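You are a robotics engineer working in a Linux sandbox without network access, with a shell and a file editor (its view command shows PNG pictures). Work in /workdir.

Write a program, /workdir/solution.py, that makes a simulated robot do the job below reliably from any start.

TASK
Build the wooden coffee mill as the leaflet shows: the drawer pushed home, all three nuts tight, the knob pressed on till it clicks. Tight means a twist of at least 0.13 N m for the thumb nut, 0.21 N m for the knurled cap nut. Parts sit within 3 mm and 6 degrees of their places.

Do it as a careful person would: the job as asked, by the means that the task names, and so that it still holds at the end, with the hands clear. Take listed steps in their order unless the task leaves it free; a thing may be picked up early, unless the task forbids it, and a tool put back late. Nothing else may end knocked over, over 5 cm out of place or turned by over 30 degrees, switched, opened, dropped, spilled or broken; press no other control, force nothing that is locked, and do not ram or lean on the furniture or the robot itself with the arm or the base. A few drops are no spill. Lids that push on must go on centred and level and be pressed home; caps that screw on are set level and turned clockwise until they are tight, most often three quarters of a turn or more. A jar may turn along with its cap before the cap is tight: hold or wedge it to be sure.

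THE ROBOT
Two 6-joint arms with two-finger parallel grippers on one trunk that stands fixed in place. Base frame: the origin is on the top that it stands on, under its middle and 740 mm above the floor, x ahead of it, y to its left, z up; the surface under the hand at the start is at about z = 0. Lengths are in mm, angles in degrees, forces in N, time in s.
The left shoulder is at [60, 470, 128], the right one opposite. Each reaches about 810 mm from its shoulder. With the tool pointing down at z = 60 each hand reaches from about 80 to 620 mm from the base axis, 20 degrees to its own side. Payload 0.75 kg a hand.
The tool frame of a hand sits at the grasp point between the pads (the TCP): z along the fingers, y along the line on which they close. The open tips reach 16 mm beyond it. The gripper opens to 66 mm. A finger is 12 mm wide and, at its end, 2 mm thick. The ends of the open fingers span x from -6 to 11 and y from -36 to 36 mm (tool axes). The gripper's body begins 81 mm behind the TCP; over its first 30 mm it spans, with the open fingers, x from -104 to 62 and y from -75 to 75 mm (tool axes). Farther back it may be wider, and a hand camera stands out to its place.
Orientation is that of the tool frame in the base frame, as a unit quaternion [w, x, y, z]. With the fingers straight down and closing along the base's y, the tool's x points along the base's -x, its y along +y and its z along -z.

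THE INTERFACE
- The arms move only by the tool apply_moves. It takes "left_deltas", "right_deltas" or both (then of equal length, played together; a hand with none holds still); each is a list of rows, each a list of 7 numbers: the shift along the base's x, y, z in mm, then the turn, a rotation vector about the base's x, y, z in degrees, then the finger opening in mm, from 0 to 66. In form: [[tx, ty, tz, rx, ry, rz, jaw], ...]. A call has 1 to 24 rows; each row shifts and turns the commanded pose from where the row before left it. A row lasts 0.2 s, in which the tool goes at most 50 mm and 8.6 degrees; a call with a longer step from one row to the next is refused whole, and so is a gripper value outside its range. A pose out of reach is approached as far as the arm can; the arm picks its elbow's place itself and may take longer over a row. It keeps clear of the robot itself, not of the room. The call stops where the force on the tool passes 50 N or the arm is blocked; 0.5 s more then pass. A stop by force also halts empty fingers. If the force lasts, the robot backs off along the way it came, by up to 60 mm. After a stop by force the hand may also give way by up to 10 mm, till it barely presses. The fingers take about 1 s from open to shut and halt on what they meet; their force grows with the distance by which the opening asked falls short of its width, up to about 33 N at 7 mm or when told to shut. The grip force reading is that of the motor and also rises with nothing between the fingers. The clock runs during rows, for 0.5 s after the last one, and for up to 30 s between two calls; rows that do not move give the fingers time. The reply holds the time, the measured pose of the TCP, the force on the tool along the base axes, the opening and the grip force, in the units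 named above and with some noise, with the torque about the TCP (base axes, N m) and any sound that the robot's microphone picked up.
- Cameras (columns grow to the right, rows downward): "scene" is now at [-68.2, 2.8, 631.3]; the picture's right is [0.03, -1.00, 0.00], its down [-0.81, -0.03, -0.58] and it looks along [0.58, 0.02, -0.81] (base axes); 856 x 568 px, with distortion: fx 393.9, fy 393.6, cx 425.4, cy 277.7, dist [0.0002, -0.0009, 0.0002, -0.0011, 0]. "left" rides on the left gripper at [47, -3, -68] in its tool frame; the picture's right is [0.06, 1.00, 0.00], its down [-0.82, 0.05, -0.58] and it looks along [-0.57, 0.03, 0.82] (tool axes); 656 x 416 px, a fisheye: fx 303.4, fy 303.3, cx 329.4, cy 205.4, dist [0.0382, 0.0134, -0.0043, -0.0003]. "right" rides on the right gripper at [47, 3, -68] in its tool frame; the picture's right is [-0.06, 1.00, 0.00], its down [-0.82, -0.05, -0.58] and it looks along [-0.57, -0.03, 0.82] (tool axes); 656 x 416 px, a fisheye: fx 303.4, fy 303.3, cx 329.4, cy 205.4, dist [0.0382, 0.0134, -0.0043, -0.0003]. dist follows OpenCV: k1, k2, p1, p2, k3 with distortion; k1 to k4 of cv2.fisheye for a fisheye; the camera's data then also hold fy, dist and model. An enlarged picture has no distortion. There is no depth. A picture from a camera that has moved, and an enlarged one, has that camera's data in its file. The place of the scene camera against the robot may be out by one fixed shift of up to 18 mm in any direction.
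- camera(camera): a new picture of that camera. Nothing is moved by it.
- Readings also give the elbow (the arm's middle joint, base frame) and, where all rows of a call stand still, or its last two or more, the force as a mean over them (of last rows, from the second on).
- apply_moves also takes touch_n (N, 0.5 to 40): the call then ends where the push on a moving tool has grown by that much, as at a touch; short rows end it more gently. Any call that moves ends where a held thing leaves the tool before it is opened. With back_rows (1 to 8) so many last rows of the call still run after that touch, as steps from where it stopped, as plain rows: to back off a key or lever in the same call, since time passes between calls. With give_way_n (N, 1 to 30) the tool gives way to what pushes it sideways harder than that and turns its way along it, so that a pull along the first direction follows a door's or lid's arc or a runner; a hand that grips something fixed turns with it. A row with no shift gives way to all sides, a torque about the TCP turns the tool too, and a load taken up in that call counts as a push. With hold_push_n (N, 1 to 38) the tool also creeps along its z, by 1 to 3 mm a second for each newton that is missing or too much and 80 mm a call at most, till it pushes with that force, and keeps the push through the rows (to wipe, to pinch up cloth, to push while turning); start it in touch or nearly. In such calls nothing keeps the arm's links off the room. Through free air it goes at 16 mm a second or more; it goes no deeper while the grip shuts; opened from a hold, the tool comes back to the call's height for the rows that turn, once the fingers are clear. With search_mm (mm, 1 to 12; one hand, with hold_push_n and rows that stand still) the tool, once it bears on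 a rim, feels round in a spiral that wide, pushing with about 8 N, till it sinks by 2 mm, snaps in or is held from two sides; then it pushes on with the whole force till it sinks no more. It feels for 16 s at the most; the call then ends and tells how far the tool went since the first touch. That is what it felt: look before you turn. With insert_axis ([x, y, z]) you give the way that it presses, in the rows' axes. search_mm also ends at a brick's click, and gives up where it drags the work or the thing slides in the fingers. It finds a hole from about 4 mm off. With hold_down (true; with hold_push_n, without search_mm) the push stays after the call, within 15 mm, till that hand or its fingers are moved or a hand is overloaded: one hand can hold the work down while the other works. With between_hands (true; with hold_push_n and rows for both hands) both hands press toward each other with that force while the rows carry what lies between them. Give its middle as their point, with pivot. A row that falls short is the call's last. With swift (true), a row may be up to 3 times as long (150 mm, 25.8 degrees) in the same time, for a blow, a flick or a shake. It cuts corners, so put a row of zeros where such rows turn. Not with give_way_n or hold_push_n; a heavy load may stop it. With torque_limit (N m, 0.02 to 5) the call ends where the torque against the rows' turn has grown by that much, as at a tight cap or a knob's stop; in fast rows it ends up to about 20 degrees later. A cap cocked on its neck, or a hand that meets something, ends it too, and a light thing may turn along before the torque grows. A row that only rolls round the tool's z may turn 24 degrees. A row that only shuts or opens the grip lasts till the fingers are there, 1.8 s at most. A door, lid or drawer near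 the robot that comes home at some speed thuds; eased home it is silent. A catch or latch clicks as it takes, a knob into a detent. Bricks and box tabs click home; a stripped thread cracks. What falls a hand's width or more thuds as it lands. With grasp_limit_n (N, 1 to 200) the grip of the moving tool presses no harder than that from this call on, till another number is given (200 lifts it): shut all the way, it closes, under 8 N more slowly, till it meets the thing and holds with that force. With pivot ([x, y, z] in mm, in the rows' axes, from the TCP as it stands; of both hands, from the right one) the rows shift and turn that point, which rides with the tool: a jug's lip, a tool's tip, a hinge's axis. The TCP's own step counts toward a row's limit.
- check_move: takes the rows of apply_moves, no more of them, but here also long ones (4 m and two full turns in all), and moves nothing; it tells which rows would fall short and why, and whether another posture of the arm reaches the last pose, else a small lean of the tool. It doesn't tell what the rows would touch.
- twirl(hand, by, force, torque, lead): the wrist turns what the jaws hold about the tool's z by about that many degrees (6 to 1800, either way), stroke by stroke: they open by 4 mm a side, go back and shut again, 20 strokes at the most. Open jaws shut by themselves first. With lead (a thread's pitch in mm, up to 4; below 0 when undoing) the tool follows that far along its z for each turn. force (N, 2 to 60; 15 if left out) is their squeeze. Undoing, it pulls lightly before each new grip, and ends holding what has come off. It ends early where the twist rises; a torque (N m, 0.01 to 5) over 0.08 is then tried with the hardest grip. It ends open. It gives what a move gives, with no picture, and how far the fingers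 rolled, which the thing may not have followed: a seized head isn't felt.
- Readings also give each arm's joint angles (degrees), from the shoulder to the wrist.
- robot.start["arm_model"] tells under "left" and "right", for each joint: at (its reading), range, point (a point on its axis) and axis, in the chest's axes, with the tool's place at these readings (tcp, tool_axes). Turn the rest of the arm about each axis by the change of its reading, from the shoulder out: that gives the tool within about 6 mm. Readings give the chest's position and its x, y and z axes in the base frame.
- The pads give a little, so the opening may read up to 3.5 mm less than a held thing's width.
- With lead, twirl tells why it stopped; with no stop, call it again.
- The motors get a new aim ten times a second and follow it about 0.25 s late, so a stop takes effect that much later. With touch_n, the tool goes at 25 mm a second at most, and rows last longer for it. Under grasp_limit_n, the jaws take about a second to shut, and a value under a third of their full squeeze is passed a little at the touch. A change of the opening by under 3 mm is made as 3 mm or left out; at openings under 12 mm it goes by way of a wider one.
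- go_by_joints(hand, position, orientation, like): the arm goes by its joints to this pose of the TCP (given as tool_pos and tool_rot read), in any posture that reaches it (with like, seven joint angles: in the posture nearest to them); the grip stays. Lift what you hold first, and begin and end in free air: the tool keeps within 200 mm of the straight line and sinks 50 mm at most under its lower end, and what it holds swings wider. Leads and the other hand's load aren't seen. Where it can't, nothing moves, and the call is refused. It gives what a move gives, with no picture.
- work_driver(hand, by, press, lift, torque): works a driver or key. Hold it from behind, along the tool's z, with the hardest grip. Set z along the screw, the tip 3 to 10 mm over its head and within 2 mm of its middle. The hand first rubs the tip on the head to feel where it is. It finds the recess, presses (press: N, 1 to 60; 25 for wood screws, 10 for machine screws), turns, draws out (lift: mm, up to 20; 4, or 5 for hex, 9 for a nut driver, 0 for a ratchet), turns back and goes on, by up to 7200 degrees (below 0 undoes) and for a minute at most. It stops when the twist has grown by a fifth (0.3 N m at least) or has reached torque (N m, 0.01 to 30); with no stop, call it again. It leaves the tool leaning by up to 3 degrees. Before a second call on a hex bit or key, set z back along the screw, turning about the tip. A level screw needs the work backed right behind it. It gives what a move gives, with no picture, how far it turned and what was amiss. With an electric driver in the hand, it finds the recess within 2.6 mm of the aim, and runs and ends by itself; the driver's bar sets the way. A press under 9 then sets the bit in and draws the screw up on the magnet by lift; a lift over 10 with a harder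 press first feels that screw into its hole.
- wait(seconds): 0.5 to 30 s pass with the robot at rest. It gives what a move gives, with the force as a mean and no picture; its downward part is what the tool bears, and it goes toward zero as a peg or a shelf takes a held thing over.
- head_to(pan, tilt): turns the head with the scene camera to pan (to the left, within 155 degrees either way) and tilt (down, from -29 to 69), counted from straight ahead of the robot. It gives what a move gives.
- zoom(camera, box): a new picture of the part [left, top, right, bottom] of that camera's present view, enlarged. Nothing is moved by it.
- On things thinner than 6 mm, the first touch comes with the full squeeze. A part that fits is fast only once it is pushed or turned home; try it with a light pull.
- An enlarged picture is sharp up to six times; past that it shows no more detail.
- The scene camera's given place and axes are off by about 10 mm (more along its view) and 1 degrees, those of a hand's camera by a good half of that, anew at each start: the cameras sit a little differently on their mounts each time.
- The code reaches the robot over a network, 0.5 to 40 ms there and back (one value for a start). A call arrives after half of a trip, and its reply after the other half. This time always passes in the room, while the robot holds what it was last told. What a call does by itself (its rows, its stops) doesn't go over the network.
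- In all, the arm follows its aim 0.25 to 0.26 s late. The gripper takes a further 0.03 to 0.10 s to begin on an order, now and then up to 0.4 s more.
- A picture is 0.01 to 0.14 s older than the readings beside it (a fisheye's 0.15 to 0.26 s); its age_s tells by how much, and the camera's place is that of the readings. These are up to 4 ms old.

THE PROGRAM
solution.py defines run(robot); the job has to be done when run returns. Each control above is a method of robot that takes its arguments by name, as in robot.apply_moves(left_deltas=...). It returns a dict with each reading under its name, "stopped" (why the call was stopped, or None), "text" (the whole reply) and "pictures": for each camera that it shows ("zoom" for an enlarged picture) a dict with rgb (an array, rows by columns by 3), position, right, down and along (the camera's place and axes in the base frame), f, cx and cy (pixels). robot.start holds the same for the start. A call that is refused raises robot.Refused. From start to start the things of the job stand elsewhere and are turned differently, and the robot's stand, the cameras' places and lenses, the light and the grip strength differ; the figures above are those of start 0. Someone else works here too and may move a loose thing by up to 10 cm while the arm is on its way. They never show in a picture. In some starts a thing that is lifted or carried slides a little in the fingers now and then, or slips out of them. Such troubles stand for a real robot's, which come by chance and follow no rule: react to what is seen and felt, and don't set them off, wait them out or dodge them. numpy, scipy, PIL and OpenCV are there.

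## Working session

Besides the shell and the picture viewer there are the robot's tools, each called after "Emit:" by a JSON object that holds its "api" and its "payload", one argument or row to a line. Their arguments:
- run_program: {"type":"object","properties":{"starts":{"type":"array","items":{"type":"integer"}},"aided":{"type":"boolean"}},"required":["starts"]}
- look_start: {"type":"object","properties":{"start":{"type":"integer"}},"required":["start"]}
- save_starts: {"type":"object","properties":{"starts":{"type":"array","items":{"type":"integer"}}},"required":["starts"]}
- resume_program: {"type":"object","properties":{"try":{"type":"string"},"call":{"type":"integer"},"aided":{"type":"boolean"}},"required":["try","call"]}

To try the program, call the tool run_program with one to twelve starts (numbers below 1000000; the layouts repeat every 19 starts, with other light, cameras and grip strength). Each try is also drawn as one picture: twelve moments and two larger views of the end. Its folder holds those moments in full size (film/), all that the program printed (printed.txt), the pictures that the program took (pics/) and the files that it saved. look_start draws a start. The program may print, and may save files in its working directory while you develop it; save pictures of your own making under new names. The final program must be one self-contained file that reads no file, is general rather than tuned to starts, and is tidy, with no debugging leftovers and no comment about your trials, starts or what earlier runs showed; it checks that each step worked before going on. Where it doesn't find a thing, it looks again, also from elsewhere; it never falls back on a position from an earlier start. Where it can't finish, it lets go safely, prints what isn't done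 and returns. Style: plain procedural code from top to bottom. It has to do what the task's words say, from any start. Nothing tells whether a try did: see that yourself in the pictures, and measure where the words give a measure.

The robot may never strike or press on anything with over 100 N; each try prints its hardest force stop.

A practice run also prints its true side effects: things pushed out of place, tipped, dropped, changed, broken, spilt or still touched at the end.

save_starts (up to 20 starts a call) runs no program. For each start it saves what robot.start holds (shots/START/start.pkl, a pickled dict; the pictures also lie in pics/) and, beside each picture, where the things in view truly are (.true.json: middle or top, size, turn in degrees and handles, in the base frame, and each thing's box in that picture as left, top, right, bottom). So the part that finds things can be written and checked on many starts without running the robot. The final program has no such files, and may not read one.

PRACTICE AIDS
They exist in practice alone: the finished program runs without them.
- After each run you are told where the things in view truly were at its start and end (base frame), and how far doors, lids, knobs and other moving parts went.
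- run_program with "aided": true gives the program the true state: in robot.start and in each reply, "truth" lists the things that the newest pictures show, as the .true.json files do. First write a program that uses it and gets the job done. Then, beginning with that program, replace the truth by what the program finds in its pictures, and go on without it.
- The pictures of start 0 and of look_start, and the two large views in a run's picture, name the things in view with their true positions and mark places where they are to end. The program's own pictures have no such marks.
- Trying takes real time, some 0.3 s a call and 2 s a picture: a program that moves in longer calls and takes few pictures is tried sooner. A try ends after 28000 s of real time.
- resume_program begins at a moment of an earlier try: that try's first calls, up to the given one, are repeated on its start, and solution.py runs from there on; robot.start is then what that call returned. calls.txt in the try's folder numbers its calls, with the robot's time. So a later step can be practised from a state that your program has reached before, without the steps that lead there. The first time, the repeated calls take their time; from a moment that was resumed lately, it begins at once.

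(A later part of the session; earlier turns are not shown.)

```bash
cd /workdir && cat src/d_fit.py src/e_arm.py src/f_move.py
```

```text
# ---------------------------------------------------------------- pictures, and fitting solids to their edges

def as_view(picture):
    """A picture with its camera. 'at' is the camera's pose: x to the right, y down, z along the view."""
    at = pose(picture['position'])
    at[:3, :3] = Rotation.from_matrix(np.array([picture[k] for k in ('right', 'down', 'along')]).T).as_matrix()
    rgb = np.asarray(picture['rgb'])
    return dict(at=at, rgb=rgb, tone=np.sqrt(rgb.astype(np.float32) + 4), f=picture['f'],
                centre=np.array([picture['cx'], picture['cy']]), layers={}, screens=[],
                fisheye=picture['dist'] if picture.get('model') == 'fisheye' else None)


def project(view, points):
    p = carry(inv(view['at']), points)
    if view['fisheye'] is None:
        return p[..., :2] / np.maximum(p[..., 2:], 1e-3) * view['f'] + view['centre']
    r = np.hypot(p[..., :1], p[..., 1:2]) + 1e-9
    a = np.minimum(np.arctan2(r, p[..., 2:]), 1.5)
    return p[..., :2] / r * a * np.polyval(list(view['fisheye'])[::-1] + [1], a * a) * view['f'] + view['centre']


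def rays_through(view, pixels):
    """The directions in which these pixels look."""
    p = (np.asarray(pixels, float) - view['centre']) / view['f']
    if view['fisheye'] is not None:
        a = r = np.linalg.norm(p, axis=-1, keepdims=True) + 1e-9
        for _ in range(5):
            a = r / np.polyval(list(view['fisheye'])[::-1] + [1], a * a)
        p = p / r * np.tan(np.minimum(a, 1.5))
    return unit(np.concatenate([p, np.ones_like(p[..., :1])], -1)) @ view['at'][:3, :3].T


def in_frame(view, pixels, margin=3):
    height, width = view['rgb'].shape[:2]
    inside = (pixels > margin).all(-1) & (pixels < np.array([width, height]) - 1 - margin).all(-1)
    if view['fisheye'] is not None:
        inside &= np.linalg.norm(pixels - view['centre'], axis=-1) < 335
    return inside


def pixels_per_mm(view, point):
    across = unit(np.cross(point - view['at'][:3, 3], view['at'][:3, 1]))
    return size(project(view, point + across) - project(view, point))


def sample(image, pixels):
    """The image's values at these places."""
    places = pixels.reshape(-1, 2).astype(np.float32)
    padded = np.zeros((len(places) // 1024 + 1, 1024, 2), np.float32)
    padded.reshape(-1, 2)[:len(places)] = places
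    values = cv2.remap(image, padded, None, cv2.INTER_LINEAR, borderMode=cv2.BORDER_REPLICATE)
    return values.reshape(padded.size // 2, -1)[:len(places)].reshape(pixels.shape[:-1] + (-1,))


def edge_layer(view, blur):
    """Per pixel, at this blur: the edge's strength and its doubled direction, and the strength of mere grain."""
    blur = 2 ** (round(2 * np.log2(max(blur, 1.0))) / 2)
    if blur not in view['layers']:
        soft = cv2.GaussianBlur(view['tone'], (0, 0), blur)
        gx, gy = (cv2.Sobel(soft, cv2.CV_32F, dx, 1 - dx, ksize=1) * (blur * 1.25) for dx in (1, 0))
        xx, yy, xy = (gx * gx).mean(2), (gy * gy).mean(2), (gx * gy).mean(2)
        grain = max(0.12, 3.0 * float(np.sqrt(np.percentile((xx + yy)[::3, ::3], 35))))
        view['layers'][blur] = np.dstack([xx + yy, xx - yy, 2 * xy]), grain
    return view['layers'][blur]


def visible_edges(solids, T, view, others=()):
    """Edge points and tangents, in the solids' own frame, that this view shows when they stand at T."""
    eye = view['at'][:3, 3]
    corners, points, tangents, shows = edge_points(solids, carry(inv(T), eye))
    keep = np.flatnonzero(shows & in_frame(view, project(view, carry(T, points))))
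    keep = keep[~hidden(placed(solids, T) + list(others) + view['screens'], carry(T, corners[keep]), eye)]
    return points[keep], tangents[keep]


def edge_pixels(view, T, points, tangents):
    pixels = project(view, carry(T, points))
    along = unit(project(view, carry(T, points + 0.1 * tangents)) - pixels)
    return pixels, np.stack([-along[..., 1], along[..., 0]], -1)


def across(values, normals):
    """From edge_layer's values: the squared strength across the normals less that along the edge."""
    nx, ny = normals[..., 0], normals[..., 1]
    return values[..., 1] * (nx * nx - ny * ny) + values[..., 2] * 2 * nx * ny


def agreement(view, pixels, normals, blur):
    """Near 1 where the picture has an edge of the expected direction, about 0 in clutter or on a blank."""
    layer, grain = edge_layer(view, blur)
    values = sample(layer, pixels)
    return across(values, normals) / (values[..., 0] + 4 * grain ** 2) * in_frame(view, pixels, 0)


def nearest_edges(view, pixels, normals, reach):
    """How far along each normal the likeliest edge lies, and how much it counts."""
    layer, grain = edge_layer(view, reach / 6)
    steps = np.linspace(-1, 1, 25) * max(reach, 3.0)
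    values = sample(layer, pixels[:, None] + steps[:, None] * normals[:, None])
    strength = np.sqrt(np.maximum(across(values, normals[:, None]), 0))
    before, middle, after = strength[:, :-2], strength[:, 1:-1], strength[:, 2:]
    clear = middle ** 2 / (values[:, 1:-1, 0] + grain ** 2)
    merit = ((middle >= before) & (middle > after)) * clear * middle ** 0.3 * np.exp(-2 * (steps[1:-1] / steps[-1]) ** 2)
    pick = np.arange(len(pixels)), merit.argmax(1)
    between = (after[pick] - before[pick]) / (2 * (2 * middle[pick] - before[pick] - after[pick]) + 1e-9)
    weight = (merit[pick] > 0) * clear[pick] ** 2 * middle[pick] / (middle[pick] + 3 * grain)
    return steps[1:-1][pick[1]] + np.clip(between, -1, 1) * (steps[1] - steps[0]), weight


def refine(solids, T, views, spread, others=(), reaches=(2.5, 1.6, 1.0, 0.6, 0.4), guess=None):
    """Moves T until the solids' edges lie on the pictures' edges.

    spread says how far each of the six freedoms may lie from the guess; reaches are the search widths in mm.
    Returns the pose and the share of edge points that found an edge.
    """
    guess = T if guess is None else guess
    stiff = np.diag(1 / np.array(spread, float) ** 2)
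    found, count = 0.0, 0
    for reach in reaches:
        edges = [visible_edges(solids, T, view, others) for view in views]
        for _ in range(3):
            rows, misses, weights, widths = [], [], [], []
            for view, (points, tangents) in zip(views, edges):
                if len(points):
                    scale = pixels_per_mm(view, carry(T, points.mean(0)))
                    pixels, normals = edge_pixels(view, T, points, tangents)
                    miss, weight = nearest_edges(view, pixels, normals, reach * scale)
                    moved = [project(view, carry(nudge(T, 0.01 * step), points)) - pixels for step in np.eye(6)]
                    rows.append((np.array(moved) * normals).sum(2).T / 0.01)
                    misses.append(miss)
                    weights.append(weight)
                    widths.append(np.full(len(miss), max(reach * scale, 3.0) / 3))
            if not rows:
                return T, 0.0
            rows, misses, weights, widths = map(np.concatenate, (rows, misses, weights, widths))
            step = np.zeros(6)
            for _ in range(4):
                trust = weights / (1 + ((misses - rows @ step) / widths) ** 2) ** 2
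                weighted = rows.T * trust / (2 * widths) ** 2
                step = np.linalg.solve(weighted @ rows + stiff, weighted @ misses + stiff @ gap(T, guess))
            T = nudge(T, step)
            found, count = trust.sum(), len(trust)
    return T, found / max(count, 20)

# ---------------------------------------------------------------- the arms
# Joint angles: the arm's bearing, the upper arm's lean, the elbow's bend, forearm roll, wrist bend, wrist roll.

HANDS = ('left', 'right')
LOWEST, HIGHEST = np.array([-170, -60, 26, -100, 14, -168]), np.array([170, 76, 158, 100, 122, 168])
SLACK = np.array([0.12, 0.73, 0.43, 0.1, 0.12, 0.1])  # how far each joint trails its command, through friction
SAG = np.array([0, 0.5, 0.45, 0, 0, 0])  # how far each joint hangs beyond its command
STILL = np.zeros(6)
state = {}


def ask(control, **arguments):
    reply = getattr(state['robot'], control)(**arguments)
    if 'left_tool_pos' in reply:
        state['reading'] = reply
    return reply


def reading(hand, name):
    return state['reading'][f'{hand}_{name}']


def learn_arms(start):
    state.update(shoulder={}, offsets={}, command={}, slack={}, jaw={}, lens={}, mount={}, sightings=[], stand=0)
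    for hand in HANDS:
        model = start['arm_model'][hand]
        shoulder, elbow, wrist, tool = np.array([model['point'][i] for i in (1, 3, 5)] + [model['tcp']])
        state['links'] = size(elbow - shoulder), size(wrist - elbow), size(tool - wrist)
        state['shoulder'][hand] = shoulder + start['chest position']
        state['offsets'][hand] = np.zeros(9)  # of the six joints, and of the shoulder's place
        state['command'][hand] = arm_pose(hand, angles_now(hand) - SAG)
        state['slack'][hand] = np.zeros(6)
        state['jaw'][hand] = 66.0


def euler(axes, angles):
    angles = np.stack(angles, -1)
    matrices = Rotation.from_euler(axes, angles.reshape(-1, len(axes)), degrees=True).as_matrix()
    return matrices.reshape(angles.shape[:-1] + (3, 3))


def arm_pose(hand, angles, offsets=np.zeros(9)):
    """The tool's pose at these joint readings."""
    q = np.moveaxis(angles + offsets[:6], -1, 0)
    upper, fore = euler('ZY', (q[0], q[1])), euler('ZY', (q[0], q[1] + q[2]))
    T = np.zeros(upper.shape[:-2] + (4, 4)) + np.eye(4)
    T[..., :3, :3] = fore @ euler('ZYZ', q[3:])
    links = sum(length * link[..., :3, 2] for length, link in zip(state['links'], (upper, fore, T)))
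    T[..., :3, 3] = state['shoulder'][hand] + offsets[6:] + links
    return T


def arm_angles(hand, T, offsets=np.zeros(9)):
    """The joint readings at which the tool has this pose."""
    upper, fore, last = state['links']
    x, y, z = np.moveaxis(T[..., :3, 3] - last * T[..., :3, 2] - state['shoulder'][hand] - offsets[6:], -1, 0)
    bend = np.arccos(np.clip((x * x + y * y + z * z - upper ** 2 - fore ** 2) / (2 * upper * fore), -1, 1))
    lean = np.arctan2(np.hypot(x, y), z) - np.arctan2(fore * np.sin(bend), upper + fore * np.cos(bend))
    q = np.degrees([np.arctan2(y, x), lean, bend])
    W = euler('ZY', (q[0], q[1] + q[2])).swapaxes(-1, -2) @ T[..., :3, :3]
    wrist = [np.arctan2(W[..., 1, 2], W[..., 0, 2]), np.arccos(np.clip(W[..., 2, 2], -1, 1)),
             np.arctan2(W[..., 2, 1], -W[..., 2, 0])]
    return np.moveaxis(np.concatenate([q, np.degrees(wrist)]), 0, -1) - offsets[:6]


def angles_now(hand):
    T = pose(reading(hand, 'tool_pos'))
    T[:3, :3] = Rotation.from_quat(np.roll(reading(hand, 'tool_rot'), -1)).as_matrix()
    return arm_angles(hand, T)


def angles_for(hand, T):
    return arm_angles(hand, T, state['offsets'][hand])


def tool_at(hand, angles):
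    return arm_pose(hand, angles, state['offsets'][hand])


def tool_now(hand):
    return tool_at(hand, angles_now(hand))


def within_reach(angles):
    return ((angles > LOWEST) & (angles < HIGHEST)).all(-1)


def pointing(place, yaw=0.0, pitch=0.0):
    """The fingers down, the camera looking toward yaw; pitch swings the fingers that way too."""
    return flat(*place, yaw) @ pose(turn=(0, 180 - pitch, 0))


def play(hand, rows, **options):
    for first in range(0, len(rows), 24):
        deltas = [[*map(float, row), float(state['jaw'][hand])] for row in rows[first:first + 24]]
        reply = ask('apply_moves', **{hand + '_deltas': deltas}, **options)
        for row in rows[first:first + 24]:
            state['command'][hand] = nudge(state['command'][hand], row)
        if reply['stopped']:
            state['command'][hand] = arm_pose(hand, angles_now(hand))
            state['slack'][hand] = np.minimum(SAG, SLACK)
            break
    return reply


def command_angles(hand, commands):
    """Takes the command through these joint angles."""
    poses, rows = [state['command'][hand], *arm_pose(hand, np.array(commands))], []
    for A, B in zip(poses, poses[1:]):
        move = gap(A, B)
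        parts = int(max(size(move[:3]) / 49, size(move[3:]) / 8.5)) + 1
        rows += [move / parts] * parts
    return play(hand, rows + [STILL])


def follow(hand, way, step=40.0, keep=1.0):
    """Takes the arm from the first of these joint angles through the others, and takes up its slack as it goes.

    keep is the share that stays, from row to row, of what the command is ahead beyond the slack.
    """
    commands, slack = [], state['slack'][hand]
    ahead = arm_angles(hand, state['command'][hand]) + SAG - slack - way[0]
    for a, b in zip(way, way[1:]):
        poses = arm_pose(hand, np.linspace(a, b, 7))
        moves = np.array([gap(A, B) for A, B in zip(poses, poses[1:])])
        longest = max(np.linalg.norm(moves[:, :3], axis=1).max() / step, np.linalg.norm(moves[:, 3:], axis=1).max() / 7.5)
        count = int(6 * longest) + 1
        for angles in np.linspace(a, b, count + 1)[1:]:
            slack, ahead = np.clip(slack + 3 * (b - a) / count, -SLACK, SLACK), keep * ahead
            commands.append(angles - SAG + slack + ahead)
    state['slack'][hand] = slack
    return command_angles(hand, commands)


def relax(hand):
    """Takes all push out of the arm, where it stands."""
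    state['slack'][hand] = np.zeros(6)
    command_angles(hand, [angles_now(hand) - SAG])


def roll(hand, angle, step=23.5, **options):
    """Turns the last joint alone; clockwise as seen from behind the hand."""
    count = int(abs(angle) / step) + 1
    return play(hand, [np.r_[0, 0, 0, state['command'][hand][:3, 2] * angle / count]] * count, **options)
# ---------------------------------------------------------------- where things are, and moving among them
# things[name] has its kind and one of: at (on the table), seat (in the case's frame), held (hand, pose in the tool's).

things = {}
TABLE = [box(-1000, 1000, -1000, 1000, -200, 0, spacing=500)]
ROBOT = [body for y in (-470, 470) for body in (
    prism(polygon([108], 8, 22.5), 0, 24, flat(60, y, 0), spacing=6), box(-140, 0, y - 50, y + 50, 0, 75, spacing=8),
    lathe([(0, 0), (64, 0), (64, 165), (0, 165)], flat(60, y, 0), spacing=8))]
ROBOT += [lathe([(0, 0), (54, 0), (54, 8), (49, 8), (49, 50), (42, 75), (0, 75)], spacing=6),
          lathe([(0, 0), (25, 0), (25, 620), (0, 620)], pose((0, 0, 40), (0, -19, 0)), spacing=8)]


class Failed(Exception):
    """A step could not be done."""


def place_of(name):
    thing = things[name]
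    if 'seat' in thing:
        return things['case']['at'] @ thing['seat']
    if 'held' in thing:
        return tool_now(thing['held'][0]) @ thing['held'][1]
    return thing.get('at')


def note_place(name, **where):
    things[name] = dict(kind=things[name]['kind'], **where)


def shape_of(name):
    return SHAPES[things[name]['kind']]


def solids_around(*but):
    """Everything that stands on the table or sits in the mill."""
    return [body for name, thing in things.items() if name not in but and ('at' in thing or 'seat' in thing)
            for body in placed(shape_of(name), place_of(name))]


def held_by(hand):
    return next((name for name, thing in things.items() if thing.get('held', [None])[0] == hand), None)


def opening_of(hand):
    return max(reading(hand, 'finger_gap'), state['jaw'][hand])


def other(hand):
    return HANDS[1 - HANDS.index(hand)]


def obstacles(hand, *but):
    return solids_around(*but) + ROBOT + placed(hand_solids(opening_of(other(hand))), tool_now(other(hand)))


def raised(hand, angles, height):
    """The same pose at least this high, drawn in toward the shoulder as far as that needs."""
    T = tool_at(hand, angles)
    T[2, 3] = max(T[2, 3], height)
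    inward = unit((state['shoulder'][hand] - T[:3, 3]) * [1, 1, 0])
    while angles_for(hand, T)[2] < min(angles[2], 35) - 1:
        T[:3, 3] += 5 * inward
    return np.clip(angles_for(hand, T), np.minimum(LOWEST, angles), np.maximum(HIGHEST, angles))


def route(hand, goal):
    """Joint angles from here to the goal: the lowest way up, across and down that keeps clear of everything."""
    start, name = angles_now(hand), held_by(hand)
    moving = hand_solids(opening_of(hand)) + (placed(shape_of(name), things[name]['held'][1]) if name else [])
    others, ways = obstacles(hand) + TABLE, []
    heights = sorted(tool_at(hand, angles)[2, 3] for angles in (start, goal))
    for height in [0] + list(np.arange(heights[0] + 20, 400, 30)):
        way = [start, raised(hand, start, height), raised(hand, goal, height), goal]
        samples = np.vstack([np.linspace(a, b, int(np.abs(b - a).max() / 2.5) + 2) for a, b in zip(way, way[1:])])
        poses = tool_at(hand, samples)
        room = clearance(moving, poses, others, 35.0)
        need = 30.0
        for end in (0, -1):
            need = np.minimum(need, room[end] - 2 + 0.2 * np.linalg.norm(poses[:, :3, 3] - poses[end, :3, 3], axis=1))
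        ways.append(((room - need).min(), way))
        if ways[-1][0] >= 0:
            break
    return max(ways, key=lambda entry: entry[0])[1]


def travel(hand, T):
    """Takes the tool through free air to about this pose."""
    for _ in range(3):
        way = route(hand, angles_for(hand, T))
        reply = follow(hand, way, 30.0 if held_by(hand) else 42.0, keep=0.6)
        miss = gap(tool_now(hand), T)
        if not reply['stopped'] and size(miss[:3]) < 25 and size(miss[3:]) < 8:
            return
    raise Failed(f'the {hand} arm does not get through')


def glide(hand, T, step=15.0):
    """Moves the tool to this pose on a straight line, by so many mm a row."""
    start = tool_now(hand)
    move = gap(start, T)
    count = int(max(size(move[:3]) / step, size(move[3:]) / 5)) + 1
    way = angles_for(hand, np.array([nudge(start, move * k / count) for k in range(count + 1)]))
    return follow(hand, way)


def settle(hand, T, direction=Z, within=0.7, tries=5):
    """Corrects the tool's pose until it lies on the line through T that has this direction."""
    for _ in range(tries):
        miss = gap(tool_now(hand), T)
        along = miss[:3] @ direction
        if size(miss[:3] - along * direction) < within and abs(along) < 2.5 and size(miss[3:]) < 1:
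            break
        glide(hand, pose(-np.clip(along, -1.5, 1.5) * direction) @ T, 5.0)


def creep(hand, T, direction, within=1.0, longest=12.0, give=7.0):
    """Closes in on T along the direction in ever shorter steps, and keeps to the line meanwhile.

    The arm is a spring: where it is held up by so many mm, it eases off again. Returns how far it is short.
    """
    def short():
        return (T[:3, 3] - tool_now(hand)[:3, 3]) @ direction

    lag = 0.0
    for _ in range(40):
        before = short()
        if before < within:
            break
        step = min(longest, max(0.7 * before, min(before, 3.0), lag / 2))
        stopped = glide(hand, pose((step - before) * direction) @ T, max(step / 3, 1.5))['stopped']
        lag = max(0.0, lag + step - before + short())
        if stopped or lag > give and before - short() < 0.3 * step:
            relax(hand)
            break
    return short()


def rise(hand, height, direction=Z):
    """Moves the tool straight away by at least this much."""
    goal = pose((height + 3) * direction) @ tool_now(hand)
    for _ in range(4):
        if (goal[:3, 3] - tool_now(hand)[:3, 3]) @ direction > 6:
            glide(hand, goal, 8.0)


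def set_jaw(hand, opening, **options):
    state['jaw'][hand] = float(np.clip(opening, 0, 66))
    return play(hand, [STILL] * 3, **options)


def park(hand):
    T = pointing(state['shoulder'][hand] * [1, 1, 0] + [260, 0, 230], 0, 10)
    if size(gap(tool_now(hand), T)[:3]) > 40:
        travel(hand, T)
```

```bash
cd /workdir && cat src/g_look.py src/h_plan.py src/i_pick.py
```

```text
# ---------------------------------------------------------------- looking with the hands' cameras, and calibration

ON_TABLE = (30, 30, 3, 0.6, 0.6, 20)  # how far a thing's six freedoms may lie from what is believed of it


def zoom_in(camera, whole, points, margin):
    """An enlarged picture that takes in these points and so many mm around them."""
    height, width = whole['rgb'].shape[:2]
    pixels = np.clip(project(whole, points), 0, [width, height])
    half = np.ptp(pixels, axis=0) / 2 + margin * pixels_per_mm(whole, points.mean(0))
    half = np.maximum(half, width / 13)
    middle = (pixels.min(0) + pixels.max(0)) / 2
    corners = np.clip([middle - half, middle + half], 0, [width, height])
    return as_view(ask('zoom', camera=camera, box=[int(v) for v in corners.ravel()])['pictures']['zoom'])


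def hand_view(hand, points=None, margin=10.0):
    """A picture from the hand's camera: enlarged on these points if they need less than the whole of it."""
    at = tool_now(hand) @ state['mount'][hand]
    whole = dict(state['lens'][hand], at=at)
    if points is None or np.ptp(np.clip(project(whole, points), 0, [656, 416]), axis=0).max() > 380:
        view = as_view(ask('camera', camera=hand)['pictures'][hand])
    else:
        view = zoom_in(hand, whole, points, margin)
    return dict(view, at=at, screens=placed(pair(SCREENS, reading(hand, 'finger_gap')), tool_now(hand)))


def shifts_that_fit(solids, T, view, within, others, count=3):
    """The poses, shifted across the view by up to so many mm, at which the edges agree best with the picture."""
    points, tangents = visible_edges(solids, T, view, others)
    if len(points) < 10:
        return []
    centre = carry(T, points.mean(0))
    scale = pixels_per_mm(view, centre)
    blur = max(within / 25, size(points.std(0)) / 35, 0.3)
    pixels, normals = edge_pixels(view, T, *(a[::len(points) // 200 + 1] for a in (points, tangents)))
    steps = np.arange(-within, within + 0.01, 1.5 * blur) * scale
    grid = np.stack(np.meshgrid(steps, steps), -1)
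    score = agreement(view, pixels + grid[:, :, None], normals, blur * scale).mean(-1)
    peaks = np.argwhere(score == ndimage.maximum_filter(score, 5))
    peaks = peaks[np.argsort(-score[tuple(peaks.T)])][:count]
    rays = rays_through(view, project(view, centre) + grid[tuple(peaks.T)])
    sight = centre - view['at'][:3, 3]
    return [(score[tuple(peak)], pose(ray * size(sight) - sight) @ T, blur) for peak, ray in zip(peaks, rays)]


def fit_near(solids, T, view, within, spread, others=(), yaws=(0,)):
    """The best fitting pose within so many mm of T, and its share of edges found."""
    starts = [start for yaw in yaws for start in shifts_that_fit(solids, T @ flat(0, 0, 0, yaw), view, within, others)]
    starts.sort(key=lambda start: -start[0])
    fits = [(T, 0.0)]
    for score, start, blur in starts[:4]:
        if score > 0.7 * starts[0][0]:
            fine = max(0.3, 2.5 / pixels_per_mm(view, start[:3, 3]))
            guess = nudge(start, gap(start, T) * [0, 0, 1, 0, 0, 0]) if spread[0] > 3 * spread[2] else start
            fits.append(refine(solids, start, [view], spread, others, np.geomspace(max(3 * blur, fine), fine, 5), guess))
    return max(fits, key=lambda fit: fit[1])


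def calibrate_mount(hand, picture):
    """Finds where the hand's camera truly sits, from how it sees the open fingers."""
    state['lens'][hand] = whole = as_view(picture)
    whole['at'] = inv(arm_pose(hand, angles_now(hand))) @ whole['at']
    edges = [straight_edge(*((ends + Y * reading(hand, 'finger_gap') / 2) * [1, side, 1]), X, -X, 0, 0.7)
             for ends in FINGER_EDGES for side in (-1, 1)]
    fingers = [dict(plain(box(0, 1, 0, 1, 900, 901)), edges=np.vstack(edges))]
    points, tangents = (a[::4] for a in visible_edges(fingers, np.eye(4), whole))
    shifts = np.stack(np.meshgrid(*[np.arange(-18, 18.1, 1.5)] * 3), -1).reshape(-1, 1, 3)
    score = agreement(whole, *edge_pixels(whole, np.eye(4), points + shifts, tangents), 2.8).mean(1)
    spread = (20, 20, 20, 1, 1, 1)
    fits = [refine(fingers, pose(shifts[i, 0]), [whole], spread, (), (3, 2, 1.3, 0.8, 0.6)) for i in np.argsort(-score)[:4]]
    T = max(fits, key=lambda fit: fit[1])[0]
    close = dict(as_view(ask('zoom', camera=hand, box=[165, 86, 495, 416])['pictures']['zoom']), at=whole['at'])
    T = refine(fingers, T, [whole, close], spread, (), (0.8, 0.5, 0.4))[0]
    state['mount'][hand] = inv(T) @ whole['at']


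def look_poses(hand, point, distances, count):
    """Free and reachable poses, as unlike each other as can be, from which the hand's camera sees this point."""
    toward = bearing(point - state['shoulder'][hand])
    poses = []
    for far in distances:
        seen = state['mount'][hand][:3, 3] + far * unit([-0.33, 0, 1])
        for yaw in (0, -40, 40, -85, 85):
            for pitch in (0, 15, 30, 45):
                for lean in (0, -15, 15):
                    poses.append(pointing(point, toward + yaw, pitch) @ pose(turn=(lean, 0, 0)) @ pose(-seen))
    poses = np.array(poses)
    angles = angles_for(hand, poses)
    good = within_reach(angles) & (angles[:, 2] > 35)
    good[good] = clearance(hand_solids(66), poses[good], obstacles(hand) + TABLE, 45.0) > 44
    poses, angles, chosen = poses[good], angles[good] * [2, 1, 1, 1, 1, 0.4], [0]
    while len(chosen) < min(count, len(poses)):
        chosen.append(np.linalg.norm(angles[:, None] - angles[chosen], axis=-1).min(1).argmax())
    return poses[chosen] if len(poses) else []


def solve_offsets():
    """The joints' offsets and the case's places that best explain all the sightings of the case."""
    sightings, middle = state['sightings'], pose((0, 0, 80))
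    stands = sorted({stand for _, _, _, stand in sightings})
    groups = [(hand, *map(np.array, zip(*[(q, seen, stands.index(stand)) for h, q, seen, stand in sightings if h == hand])))
              for hand in HANDS if any(entry[0] == hand for entry in sightings)]
    last = {stand: tool_at(hand, q) @ seen for hand, q, seen, stand in sightings}

    def misses(x):
        offsets, cases = dict(zip(HANDS, x[:18].reshape(2, 9))), x[18:].reshape(-1, 3)
        out = [(x[:18].reshape(2, 9) / [2, 2, 2, 2, 2, 2, 2, 2, 10]).ravel()]
        for hand, angles, seen, stand in groups:
            error = inv(np.array([flat(cx, cy, 80, yaw) for cx, cy, yaw in cases]))[stand]
            error = error @ arm_pose(hand, angles, offsets[hand]) @ seen @ middle
            out += [error[:, :3, 3].ravel() / 0.6, Rotation.from_matrix(error[:, :3, :3]).as_rotvec(True).ravel() / 0.15]
        return np.concatenate(out)

    first = np.concatenate([state['offsets'][hand] for hand in HANDS] + [[*last[s][:2, 3], yaw_of(last[s])] for s in stands])
    x = optimize.least_squares(misses, first, loss='soft_l1', max_nfev=40).x
    state['offsets'] = dict(zip(HANDS, x[:18].reshape(2, 9)))
    things['case']['at'] = flat(x[-3], x[-2], 0, x[-1])


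def calibrate_arm(hand, count):
    """Looks at the case from several sides, and learns from that how the arm's readings are off."""
    park(other(hand))
    seen = 0
    for T in look_poses(hand, carry(place_of('case'), 70 * Z), (250, 310), count):
        travel(hand, T)
        rough = not any(entry[0] == hand for entry in state['sightings'])
        view = hand_view(hand, carry(place_of('case'), all_dots(SHAPES['case'])), 35 if rough else 15)
        at, share = fit_near(SHAPES['case'], place_of('case'), view, 50 if rough else 25, (30, 30, 30, 5, 5, 5),
                             solids_around('case'))
        if share > 0.2:
            state['sightings'].append((hand, angles_now(hand), inv(tool_now(hand)) @ at, state['stand']))
            solve_offsets()
            seen += 1
    return seen
# ---------------------------------------------------------------- choosing grips

ROUND = np.arange(0, 360, 15)
PITCHES = (0, -15, 15, -30, 30, 45)
LYING = (-60, -50, -40, 40, 50, 60)


def grips(width, spots, turns, pitches, cost=0.0, pad=2.0):
    """Tool poses in a part's frame. A spot is x, y, the height of the fingertips' lowest corner, and a yaw."""
    return [(flat(0, 0, 0, turn) @ pointing((x, y, low + 5 * np.abs(heading(pitch)).sum()), yaw, pitch)
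             @ pose((-pad, 0, 5 - TIP[2])), width, cost)
            for x, y, low, yaw in spots for turn in turns for pitch in pitches]


GRIPS = {
    'case': grips(53.8, [(0, 0, 82, yaw) for yaw in (-45, -32, 32, 45)], (0, 180), (0, 15, 30)),
    'drawer': grips(56, [(0, 14, 12, 90)], [0], PITCHES) + grips(56, [(0, 36, 12, 90)], [0], PITCHES, 1.0),
    'shaft': grips(12, [(0, 0, 72, 0)], ROUND, PITCHES + LYING),
    'ring': grips(45.9, [(0, 0, 9.5, 0)], ROUND, PITCHES),
    'hopper': grips(3.2, [(0, -37.2, 37, 0), (0, 37.2, 37, 0)], ROUND, PITCHES + (-40, 38)),
    'bridge': grips(25.9, [(0, 0, 2, 0)], (0, 180), PITCHES)
    + grips(25.9, [(0, 0, 2, yaw) for yaw in (-30, -15, 15, 30)], (0, 180), PITCHES, 0.5),
    'thumb nut': grips(22.3, [(0, 0, 2.5, 0)], ROUND, PITCHES + LYING, pad=0),
    'collar': grips(20.8, [(0, 0, 2.5, 0)], ROUND, PITCHES + LYING),
    'wheel': grips(35, [(0, 0, 2, 0)], ROUND, PITCHES),
    'crank': grips(11.7, [(22, 0, 2, 0), (22, 0, 2, 180)], [0], PITCHES)
    + grips(21.9, [(0, 0, 2.5, yaw) for yaw in (-40, -20, 20, 40, 140, 160, 200, 220)], [0], PITCHES, 3.0),
    'cap nut': grips(23.5, [(0, 0, 2.5, 0)], ROUND, PITCHES + LYING, pad=0),
    'knob': grips(29.6, [(0, 0, 22, 0)], ROUND, PITCHES + LYING),
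}
PERIOD = {'case': 360, 'drawer': 360, 'crank': 360, 'ring': 180, 'bridge': 180, 'shaft': 60}  # the rest are round
HOVER = 60.0  # how far back from a grip the hand first looks


def wide_for(width):
    return min(66.0, width + 14)


def loose_for(width):
    return min(66.0, width + 8)


def strain(hand, poses):
    """How awkward each pose is for the arm; without limit where it is out of reach."""
    q = angles_for(hand, poses)
    pitch = np.degrees(np.arccos(np.clip(-poses[..., 2, 2], -1, 1)))
    cost = ((np.maximum(48 - q[..., 2], 0) / 12) ** 2 + (pitch / 28) ** 2 + (q[..., 5] / 140) ** 4
            + (np.maximum(30 - q[..., 4], 0) / 10) ** 2)
    return np.where(within_reach(q), cost, np.inf)


def effort(hand, ways, opening, strangers, familiars):
    """The cost of each way, which is a row of tool poses: its strain, and how near it comes to things.

    The hand is meant to come close to the familiars.
    """
    cost = strain(hand, ways).max(1)
    good = np.flatnonzero(np.isfinite(cost))
    if len(good):
        poses = ways[good].reshape(-1, 4, 4)
        _, first, again = np.unique(np.round(poses.reshape(-1, 16), 1) + 0.0, True, True, axis=0)
        room = np.minimum.reduce([clearance(hand_solids(opening), poses[first], strangers, 16.0),
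                                  clearance(pair(FINGERS, opening), poses[first], familiars, 4.0) * 4 + 8,
                                  clearance(PALM, poses[first], familiars, 16.0)])
        room = room[again.ravel()].reshape(len(good), -1).min(1)
        cost[good] += np.where(room > 4, (np.maximum(16 - room, 0) / 5) ** 2, np.inf)
    return cost


def pick_costs(hand, name, at):
    """For each grip, the cost of taking the thing from this place."""
    tools, widths, costs = map(np.array, zip(*GRIPS[things[name]['kind']]))
    tools = at @ tools
    ways = np.stack([tools @ pose(-back * Z) for back in np.linspace(0, HOVER, 4)], 1)
    costs[(np.abs(tools[:, 2, 1]) > 0.1) | (tools[:, 2, 2] > -0.6)] = np.inf
    for width in set(widths):
        which = (widths == width) & np.isfinite(costs)
        costs[which] += effort(hand, ways[which], wide_for(width), solids_around(name) + ROBOT,
                               placed(shape_of(name), at) + TABLE)
    return costs


def turned_ways(name, at):
    return np.array([at @ flat(0, 0, 0, turn) for turn in range(0, 360, PERIOD.get(things[name]['kind'], 15))])


def best_grip(name, at, goals, backs, upright=False):
    """The cheapest way to bring a thing from a place to one of the goals: its cost, hand, grip, width and goal.

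    backs are the shifts from the goal through which it comes in.
    """
    kind = things[name]['kind']
    tools, widths, _ = map(np.array, zip(*GRIPS[kind]))
    mill = [other for other in things if other == 'case' or 'seat' in things[other]]
    familiars = [body for other in mill if other != name for body in placed(shape_of(other), place_of(other))] + TABLE
    plans = [(np.inf,)]
    for hand in HANDS:
        costs = pick_costs(hand, name, at)
        if upright:
            costs[tools[:, 2, 2] > -0.999] = np.inf
        for width in set(widths):
            which = np.flatnonzero((widths == width) & np.isfinite(costs))
            ends = (goals[None] @ tools[which, None]).reshape(-1, 4, 4)
            ways = np.stack([pose(back) @ ends for back in backs], 1)
            total = effort(hand, ways, loose_for(width), solids_around(name, *mill) + ROBOT, familiars)
            total = total.reshape(len(which), len(goals)) + costs[which, None]
            if len(which):
                i, j = np.unravel_index(total.argmin(), total.shape)
                plans.append((total[i, j], hand, tools[which[i]], width, goals[j]))
    return min(plans, key=lambda plan: plan[0])
# ---------------------------------------------------------------- taking things up and setting them down

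FACETS = {'thumb nut': (0, 10, 20), 'cap nut': (0, 10, 20), 'wheel': (0, 12, 24)}  # yaws at which to seek the knurls
ENOUGH = 0.2  # the share of a thing's edges that must be found


def dots_of(name):
    return carry(place_of(name), all_dots(shape_of(name)))


def see_on_table(hand, name, within):
    """Looks at a thing near where it is believed to be, and corrects that belief."""
    view = hand_view(hand, dots_of(name), within * 0.7)
    at, share = fit_near(shape_of(name), place_of(name), view, within, ON_TABLE, solids_around(name),
                         FACETS.get(things[name]['kind'], (0,)))
    if share < ENOUGH:
        raise Failed(f'the {name} is not where it was')
    note_place(name, at=at)


def see_in_hand(hand, name, view, within=5.0):
    at, share = fit_near(shape_of(name), place_of(name), view, within, (4, 4, 4, 4, 4, 4), solids_around(name))
    if share < ENOUGH:
        raise Failed(f'the {name} does not sit in the fingers as it should')
    note_place(name, held=(hand, inv(tool_now(hand)) @ at))


def alike(name, at, wanted):
    """The thing's pose with that turn about its axis, among those that make no difference, nearest to the wanted."""
    turn = yaw_of(inv(at) @ wanted)
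    period = PERIOD.get(things[name]['kind'])
    return at @ flat(0, 0, 0, turn - wrap(turn, period) if period else turn)


def grasp(hand, name, grip, width):
    planned = place_of(name)

    def aim(back):
        return alike(name, place_of(name), planned) @ grip @ pose(-back * Z)

    park(other(hand))
    state['jaw'][hand] = wide_for(width)
    travel(hand, aim(HOVER))
    see_on_table(hand, name, 20)
    glide(hand, aim(22))
    see_on_table(hand, name, 5)
    creep(hand, aim(0), aim(0)[:3, 2])
    set_jaw(hand, 0)
    if not width - 5 < reading(hand, 'finger_gap') < width + 3:
        raise Failed(f'the fingers did not shut on the {name}')
    note_place(name, held=(hand, inv(tool_now(hand)) @ place_of(name)))


def pick(hand, name, grip, width):
    grasp(hand, name, grip, width)
    rise(hand, 25)
    see_in_hand(hand, name, hand_view(hand, dots_of(name), 6))


def let_go(hand, name, width, **where):
    relax(hand)
    set_jaw(hand, loose_for(width))
    note_place(name, **where)


def tool_for(name, at):
    """The pose of the tool that has the held thing at this place."""
    return at @ inv(things[name]['held'][1])


def set_down(hand, name, width, at):
    travel(hand, lifted(tool_for(name, at), 25))
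    creep(hand, tool_for(name, lifted(at, -2)), -Z, give=4.0)
    now = place_of(name)
    let_go(hand, name, width, at=nudge(at, gap(at, now) * [1, 1, 0, 0, 0, 1]))
    rise(hand, 40)


def slide_case(hand, grip, width, goal):
    """The case is too heavy to carry, so it is slid over the table."""
    grasp(hand, 'case', grip, width)
    level, lead = np.array([1, 1, 0, 0, 0, 1]), np.zeros(6)
    for _ in range(20):
        start = tool_now(hand)
        step = gap(start, tool_for('case', goal)) * level
        if size(step[:3]) < 4 and abs(step[5]) < 3 or size(lead[:3]) > 70:
            break
        step /= max(1, size(step[:3]) / 25, abs(step[5]) / 15)
        glide(hand, nudge(start, step), 5.0)
        lead += step - gap(start, tool_now(hand)) * level
    at = place_of('case')
    let_go(hand, 'case', width, at=flat(*at[:2, 3], 0, yaw_of(at)))
    rise(hand, HOVER, -tool_now(hand)[:3, 2])
    see_on_table(hand, 'case', 15)
```

```bash
cd /workdir && cat src/j_seat.py src/k_nuts.py exp/debug.py exp/e15.py exp/e16.py build.sh
```

```text
# ---------------------------------------------------------------- putting parts into the mill
# Each part's guide, its seat in the guide's frame, and the heights over the seat from which the hand looks.

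CRANK_YAW = 60.0
SEATS = {
    'drawer': ('case', flat(0, -56, 12), ()),
    'shaft': ('case', flat(0, 0, 81, CRANK_YAW), (32, 14)),
    'ring': ('case', flat(0, 0, 88), (114, 18)),
    'hopper': ('case', flat(0, 0, 80), (122, 34)),
    'bridge': ('case', flat(0, 0, 136), (68, 39)),
    'thumb nut 1': ('case', flat(POSTS[0], 0, 146), (36, 17)),
    'thumb nut 2': ('case', flat(POSTS[1], 0, 146), (36, 17)),
    'collar': ('shaft', flat(0, 0, 65), (62,)),
    'wheel': ('shaft', flat(0, 0, 78), (52,)),
    'crank': ('shaft', flat(0, 0, 88), (46, 29)),
    'cap nut': ('shaft', flat(0, 0, 101.2), (36, 17)),
    'knob': ('crank', flat(CRANK_ARM, 0, 9), (42, 23)),
}


def seat_of(name):
    guide, seat, _ = SEATS[name]
    return place_of(guide) @ seat


def in_case(at):
    return inv(place_of('case')) @ at


def see_mill(views, *but):
    """Corrects the belief of where the case stands, from its edges and those of the parts in it."""
    names = [name for name, thing in things.items() if 'seat' in thing and name in FIRM and name not in but]
    solids = SHAPES['case'] + [body for name in names for body in placed(shape_of(name), things[name]['seat'])]
    others = solids_around('case', *names) + [body for hand in HANDS if held_by(hand)
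                                              for body in placed(shape_of(held_by(hand)), place_of(held_by(hand)))]
    at = place_of('case')
    at, share = fit_near(solids, at, views[0], 8, (8, 8, 2, 0.4, 0.4, 4), others)
    at, share = refine(solids, at, views, (2, 2, 2, 0.4, 0.4, 1), others, (0.8, 0.5, 0.4))
    if share < 0.12:
        raise Failed('the case is not where it was')
    note_place('case', at=at)


FIRM = ('drawer', 'hopper', 'bridge')


def see_seated(name, view, spread=(1, 1, 0.2, 0.5, 0.5, 6), within=2.0, yaws=(0,)):
    others = solids_around(name) + [body for hand in HANDS if held_by(hand)
                                    for body in placed(shape_of(held_by(hand)), place_of(held_by(hand)))]
    at, share = fit_near(shape_of(name), place_of(name), view, within, spread, others, yaws)
    if share > 0.12:
        note_place(name, seat=in_case(at))
    return share


def sight(hand, name):
    """Looks at the held part and at where it is to go."""
    guide = SEATS[name][0]
    points = dots_of(name)
    if guide != 'case':
        points = np.vstack([points, carry(seat_of(name), [[0, 0, -10], [0, 0, 20]])])
    close, whole = hand_view(hand, points, 10), hand_view(hand)
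    see_in_hand(hand, name, close, 3)
    see_mill([whole, close])
    if guide != 'case':
        see_seated(guide, close)


def lower_onto(hand, name, planned, lowest=0.0):
    """Lines the held part up over its seat and lowers it. Returns how high over the seat it has got to."""
    def aim(height):
        return lifted(tool_for(name, alike(name, seat_of(name), planned)), height)

    heights = SEATS[name][2]
    travel(hand, aim(heights[0] + 3))
    for height in heights:
        creep(hand, aim(height), -Z, 4.0, 25.0)
        sight(hand, name)
    creep(hand, aim(heights[-1] - 3), -Z, 2.0)
    settle(hand, aim(heights[-1] - 3))
    return lowest + creep(hand, aim(lowest), -Z, longest=6.0)


def plan_for(name, **options):
    backs = [height * Z for height in np.linspace(3, SEATS[name][2][0] + 6, 4)]
    return best_grip(name, place_of(name), turned_ways(name, seat_of(name)), backs, **options)


def slide_on(name):
    cost, hand, grip, width, goal = plan_for(name)
    pick(hand, name, grip, width)
    short = lower_onto(hand, name, goal)
    say('short', short)
    sight(hand, name)
    say('rel', gap(seat_of(name), alike(name, place_of(name), seat_of(name))))
    let_go(hand, name, width, seat=in_case(alike(name, seat_of(name), place_of(name))))
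    rise(hand, max(30, 205 + TIP[2] - tool_now(hand)[2, 3]))
    view = hand_view(hand, dots_of(name), 15)
    see_mill([hand_view(hand), view], name)
    before = place_of(name)
    say('share', see_seated(name, view, (3, 3, 3, 3, 3, 6), 5), gap(before, place_of(name)))


def fingertips(hand, point, backs, pitches=PITCHES, flat_way=None):
    """The easiest pose with the shut fingertips at this point, coming in through these shifts, and its cost."""
    poses = np.array([pointing(point, yaw, pitch) @ pose(-TIP) for yaw in ROUND for pitch in pitches])
    ways = np.stack([pose(back) @ poses for back in backs], 1)
    mill = [name for name in things if name == 'case' or 'seat' in things[name]]
    familiars = [body for name in mill for body in placed(shape_of(name), place_of(name))]
    costs = effort(hand, ways, 0.0, solids_around(*mill) + ROBOT + TABLE, familiars)
    return costs.min(), hand, poses[costs.argmin()]


def fit_drawer():
    def at(out, height=0.0):
        return seat_of('drawer') @ pose((0, -out, height))

    inward = place_of('case')[:3, 1]
    backs = [0 * Z, -35 * inward, -70 * inward, -75 * inward + 25 * Z]
    cost, hand, grip, width, _ = best_grip('drawer', place_of('drawer'), at(32)[None], backs)
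    say(cost, hand, grip)
    pick(hand, 'drawer', grip, width)
    travel(hand, tool_for('drawer', at(112, 22)))
    checkpoint('held')
    put_drawer(hand)


def put_drawer(hand):
    def at(out, height=0.0):
        return seat_of('drawer') @ pose((0, -out, height))

    inward = place_of('case')[:3, 1]
    for _ in range(3):
        sight(hand, 'drawer')
        glide(hand, tool_for('drawer', at(102, 6)), 5.0)
        sight(hand, 'drawer')
        settle(hand, tool_for('drawer', at(96, 4.5)), Z, 1.2)
        creep(hand, tool_for('drawer', at(95.5, -1.5)), -Z, give=4.0)
        say('rel', gap(np.eye(4), inv(seat_of('drawer')) @ place_of('drawer')))
        short = creep(hand, tool_for('drawer', at(80, -1)), inward, 3.0, 6.0, 5.0)
        sight(hand, 'drawer')
        say('rel', gap(np.eye(4), inv(seat_of('drawer')) @ place_of('drawer')))
        if carry(inv(seat_of('drawer')), place_of('drawer')[:3, 3])[1] > -89:
            break
        glide(hand, tool_for('drawer', at(108, 3)), 5.0)
    short = creep(hand, tool_for('drawer', at(32, 0)), inward, 3.0)
    say('short', short)
    sight(hand, 'drawer')
    say('rel', gap(np.eye(4), inv(seat_of('drawer')) @ place_of('drawer')))
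    out = -carry(inv(seat_of('drawer')), place_of('drawer')[:3, 3])[1]
    let_go(hand, 'drawer', 56, seat=in_case(at(out)))
    rise(hand, 40)
    checkpoint('in')
    knob = carry(at(out), (0, -38, 16))
    cost, hand, T = min((fingertips(hand, knob, [0 * Z, 30 * Z, -5 * inward]) for hand in HANDS), key=lambda plan: plan[0])
    say(cost, hand, T)
    park(other(hand))
    state['jaw'][hand] = 0
    travel(hand, lifted(T, 30))
    creep(hand, T, -Z)
    say('short', creep(hand, pose((out + 10) * inward) @ T, inward, longest=6.0))
    glide(hand, pose(-25 * inward) @ tool_now(hand))
    note_place('drawer', seat=SEATS['drawer'][1])
    state['jaw'][hand] = 66
    rise(hand, 60)
    view = hand_view(hand)
    see_mill([view], 'drawer')
    say('share', see_seated('drawer', view, (1, 10, 1, 1, 1, 1), 10), things['drawer']['seat'])
# ---------------------------------------------------------------- the nuts

STROKE = 163.0  # the wrist rolls from this far one way to this far the other


def roll_to(hand, angle, step=23.5, **options):
    return roll(hand, angle - angles_now(hand)[5], step, **options)


def start_nut(name):
    cost, hand, grip, width, _ = plan_for(name, upright=True)
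    pick(hand, name, grip, width)
    goal = min(turned_ways(name, seat_of(name)), key=lambda at: abs(angles_for(hand, tool_for(name, at))[5] + 150))
    say('height', lower_onto(hand, name, goal, 2.0))
    sight(hand, name)
    say('rel', gap(seat_of(name), alike(name, place_of(name), seat_of(name))))
    return hand, width


def run_down(hand, name, width):
    height = carry(inv(seat_of(name)), place_of(name)[:3, 3])[2]
    for _ in range(12):
        before = angles_now(hand)[5]
        stopped = roll_to(hand, STROKE, torque_limit=0.1)['stopped']
        height = max(0, height - (angles_now(hand)[5] - before) / 360)
        if stopped:
            return
        set_jaw(hand, width + 10)
        note_place(name, seat=in_case(lifted(seat_of(name), height)))
        roll_to(hand, -STROKE)
        view = hand_view(hand, dots_of(name), 25)
        see_mill([hand_view(hand), view])
        say('share', see_seated(name, view, (0.5, 0.5, 2, 1, 1, 20), 2, FACETS[things[name]['kind']]), gap(seat_of(name), place_of(name)))
        centre = seat_of(name)[:3, 3]
        T = pointing(centre + (5 + TIP[2]) * Z, bearing(-tool_now(hand)[:3, 0]))
        say('off', gap(T, tool_now(hand)))
        if size(gap(T, tool_now(hand))[:3]) > 1.8:
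            settle(hand, T, within=1.0)
            relax(hand)
            say('off', gap(T, tool_now(hand)))
        set_jaw(hand, 0, grasp_limit_n=12)
        checkpoint()
        if reading(hand, 'finger_gap') < width - 5:
            raise Failed('lost')
import pickle,time,copy
from PIL import Image
np.set_printoptions(precision=2,suppress=True,linewidth=200)
DBG=dict(n=0,views=[],t0=time.time(),calls=[],truth={})
def say(*a): print(f"[{DBG['n']}]",*a)
_ask=ask
def ask(control,**k):
    r=_ask(control,**k); DBG['n']+=1
    for t in r.get('truth',[]) if isinstance(r.get('truth'),list) else []: DBG['truth'][t['name']]=t
    DBG['calls'].append((DBG['n'],control,k,{a:b for a,b in r.items() if a not in('pictures','text','truth')}))
    if 'left_tool_pos' in r and control!='camera': DBG['lastmove']=DBG['n']-DBG.get('skew',0)
    if r['stopped']: say('STOPPED',control,r['stopped'])
    extra=[l for l in r['text'].split('\n') if l.split(':')[0] not in robot_keys()]
    if extra and control not in('zoom','camera'): say('TEXT',' | '.join(extra)[:400])
    return r
def robot_keys(): return {'clock','chest position','chest axes','head pan, tilt',''}|{f'{h}_{k}' for h in HANDS for k in('tool_pos','tool_rot','ft_force','ft_torque','finger_gap','grip_force','joint angles','elbow','mean force')}|{f"{h} joints allow a turn about the tool's z of" for h in HANDS}
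_hand_view=hand_view
def hand_view(hand,*a,**k):
    v=_hand_view(hand,*a,**k); v['n']=DBG['n']; v['hand']=hand
    DBG['views'].append(dict({k:v[k] for k in('at','f','centre','fisheye','n','hand')},jpg=cv2.imencode('.png',v['rgb'])[1],q=angles_now(hand),tool=tool_now(hand),gap=reading(hand,'finger_gap'),things=copy.deepcopy(things),fits=[]))
    return v
_fit_near=fit_near
def fit_near(solids,T,view,*a,**k):
    t=time.time(); r=_fit_near(solids,T,view,*a,**k); kind=next((n for n,s in SHAPES.items() if s is solids),'mix')
    say('fit',kind,'share %.2f'%r[1],'moved',gap(T,r[0]),'%.1fs'%(time.time()-t))
    if DBG['views'] and view.get('n')==DBG['views'][-1]['n']: DBG['views'][-1]['fits'].append((kind,r[0],r[1],T))
    return r
def dump():
    pickle.dump(dict(views=DBG['views'],calls=DBG['calls'],things=things,state={k:v for k,v in state.items() if k not in('robot','reading','lens','scene')}),open('log.pkl','wb'))
    say('real time',round(time.time()-DBG['t0']))
TRUE={'mill case':'case','burr shaft':'shaft','ring burr':'ring','mill hopper':'hopper','bearing bridge':'bridge','nylon collar':'collar','notched wheel':'wheel','mill crank':'crank','mill drawer':'drawer','thumb nut':'thumb nut','knurled cap nut':'cap nut','crank knob':'knob','shaft block':'block','leaflet':'leaflet'}
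def from_truth(truth):
    z0=next(t['foot_top_z'][0] for t in truth if t['name']=='mill case'); out={}
    for t in truth:
        kind=TRUE[t['name']]; name=kind
        if kind=='thumb nut': name='thumb nut 2' if 'thumb nut 1' in out else 'thumb nut 1'
        d=all_dots(SHAPES[kind]); mid=(d.min(0)+d.max(0))/2
        T=flat(*(np.array(t['centre'])-[0,0,z0]),t['yaw'])
        if kind in('thumb nut','cap nut'): T=T@flat(0,0,0,12)
        if kind=='wheel': T=T@flat(0,0,0,-4)
        if kind=='knob': T=T@pose(turn=(0,-82,0))
        if kind=='block' and t['tilt']==90: T=T@pose(turn=(90,0,0))
        out[name]=dict(kind=kind,at=T@pose(-mid))
    return out
def begin(robot):
    state.update(robot=robot,reading=robot.start); learn_arms(robot.start)
    things.update(from_truth(robot.start['truth']))
    for hand in HANDS: calibrate_mount(hand,robot.start['pictures'][hand]); say(hand,'mount',state['mount'][hand][:3,3])
def checkpoint(tag=''):
    pickle.dump(dict(things=things,state={k:v for k,v in state.items() if k not in('robot','reading')}),open(f'cp{DBG["n"]}.pkl','wb')); say('CHECKPOINT',tag,'resume at',DBG.get('lastmove'),round(state['reading']['clock'],1))
def restore(robot,run,n,call=None):
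    import glob
    d=pickle.load(open(glob.glob(f'/workdir/runs/{run:03d}_*/cp{n}.pkl')[0],'rb')); things.update(d['things']); state.update(d['state'],robot=robot,reading=robot.start); DBG['n']=call or n; state.setdefault('slack',{h:np.zeros(6) for h in HANDS})
_play=play
def play(hand,rows,**k):
    a=tool_now(hand); r=_play(hand,rows,**k)
    if DBG.get('verbose',True): say('  move',hand,len(rows),'cmd',np.sum(rows,0)[:3],'got',gap(a,tool_now(hand))[:3],'at',tool_now(hand)[:3,3],'F',np.array(reading(hand,'ft_force')),'gap',reading(hand,'finger_gap'),k or '')
    return r
_roll=roll
def roll(hand,angle,*a,**k):
    v=DBG.get('verbose',True); DBG['verbose']=False; r=_roll(hand,angle,*a,**k); DBG['verbose']=v
    say('  roll',round(angle),'q',angles_now(hand),'at',tool_now(hand)[:3,3],'F',reading(hand,'ft_force'),'T',reading(hand,'ft_torque'),reading(hand,'finger_gap'),reading(hand,'grip_force')); return r
def run(robot):
  try:
    begin(robot)
    for hand in HANDS: park(hand)
    for hand in HANDS:
        calibrate_arm(hand,6); say(hand,state['offsets'],place_of('case')[:3,3],yaw_of(place_of('case')))
    checkpoint()
    at=place_of('case'); goal=flat(310,-20,0,-62)
    cost,hand,grip,width,goal=best_grip('case',at,goal[None],[0*Z,25*Z])
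    slide_case(hand,grip,width,goal); checkpoint('slid')
    fit_drawer(); checkpoint('drawer')
    for name in ('shaft','ring','hopper','bridge'):
        say('=====',name,plan_for(name)[:2]); slide_on(name); checkpoint(name)
    hand,width=start_nut('thumb nut 1'); checkpoint('on stud')
    run_down(hand,'thumb nut 1',width)
  finally: checkpoint(); dump()
def run(robot):
  try:
    restore(robot,17,239,238)
    things['thumb nut 1']['at'][:2,3]=544,288
    hand,width=start_nut('thumb nut 1'); checkpoint('on stud')
    run_down(hand,'thumb nut 1',width)
  finally: checkpoint(); dump()
#!/bin/bash
# build.sh [extra files] : library + experiment -> solution.py
cd /workdir
python3 - "$@" <<'P'
import sys,glob
fs=[f for f in sorted(glob.glob('src/*.py'))]
open('solution.py','w').write('\n\n\n'.join(open(f).read().strip('\n') for f in fs+sys.argv[1:])+'\n')
P
python3 -c "import ast;ast.parse(open('/workdir/solution.py').read())" && wc -l solution.py
```

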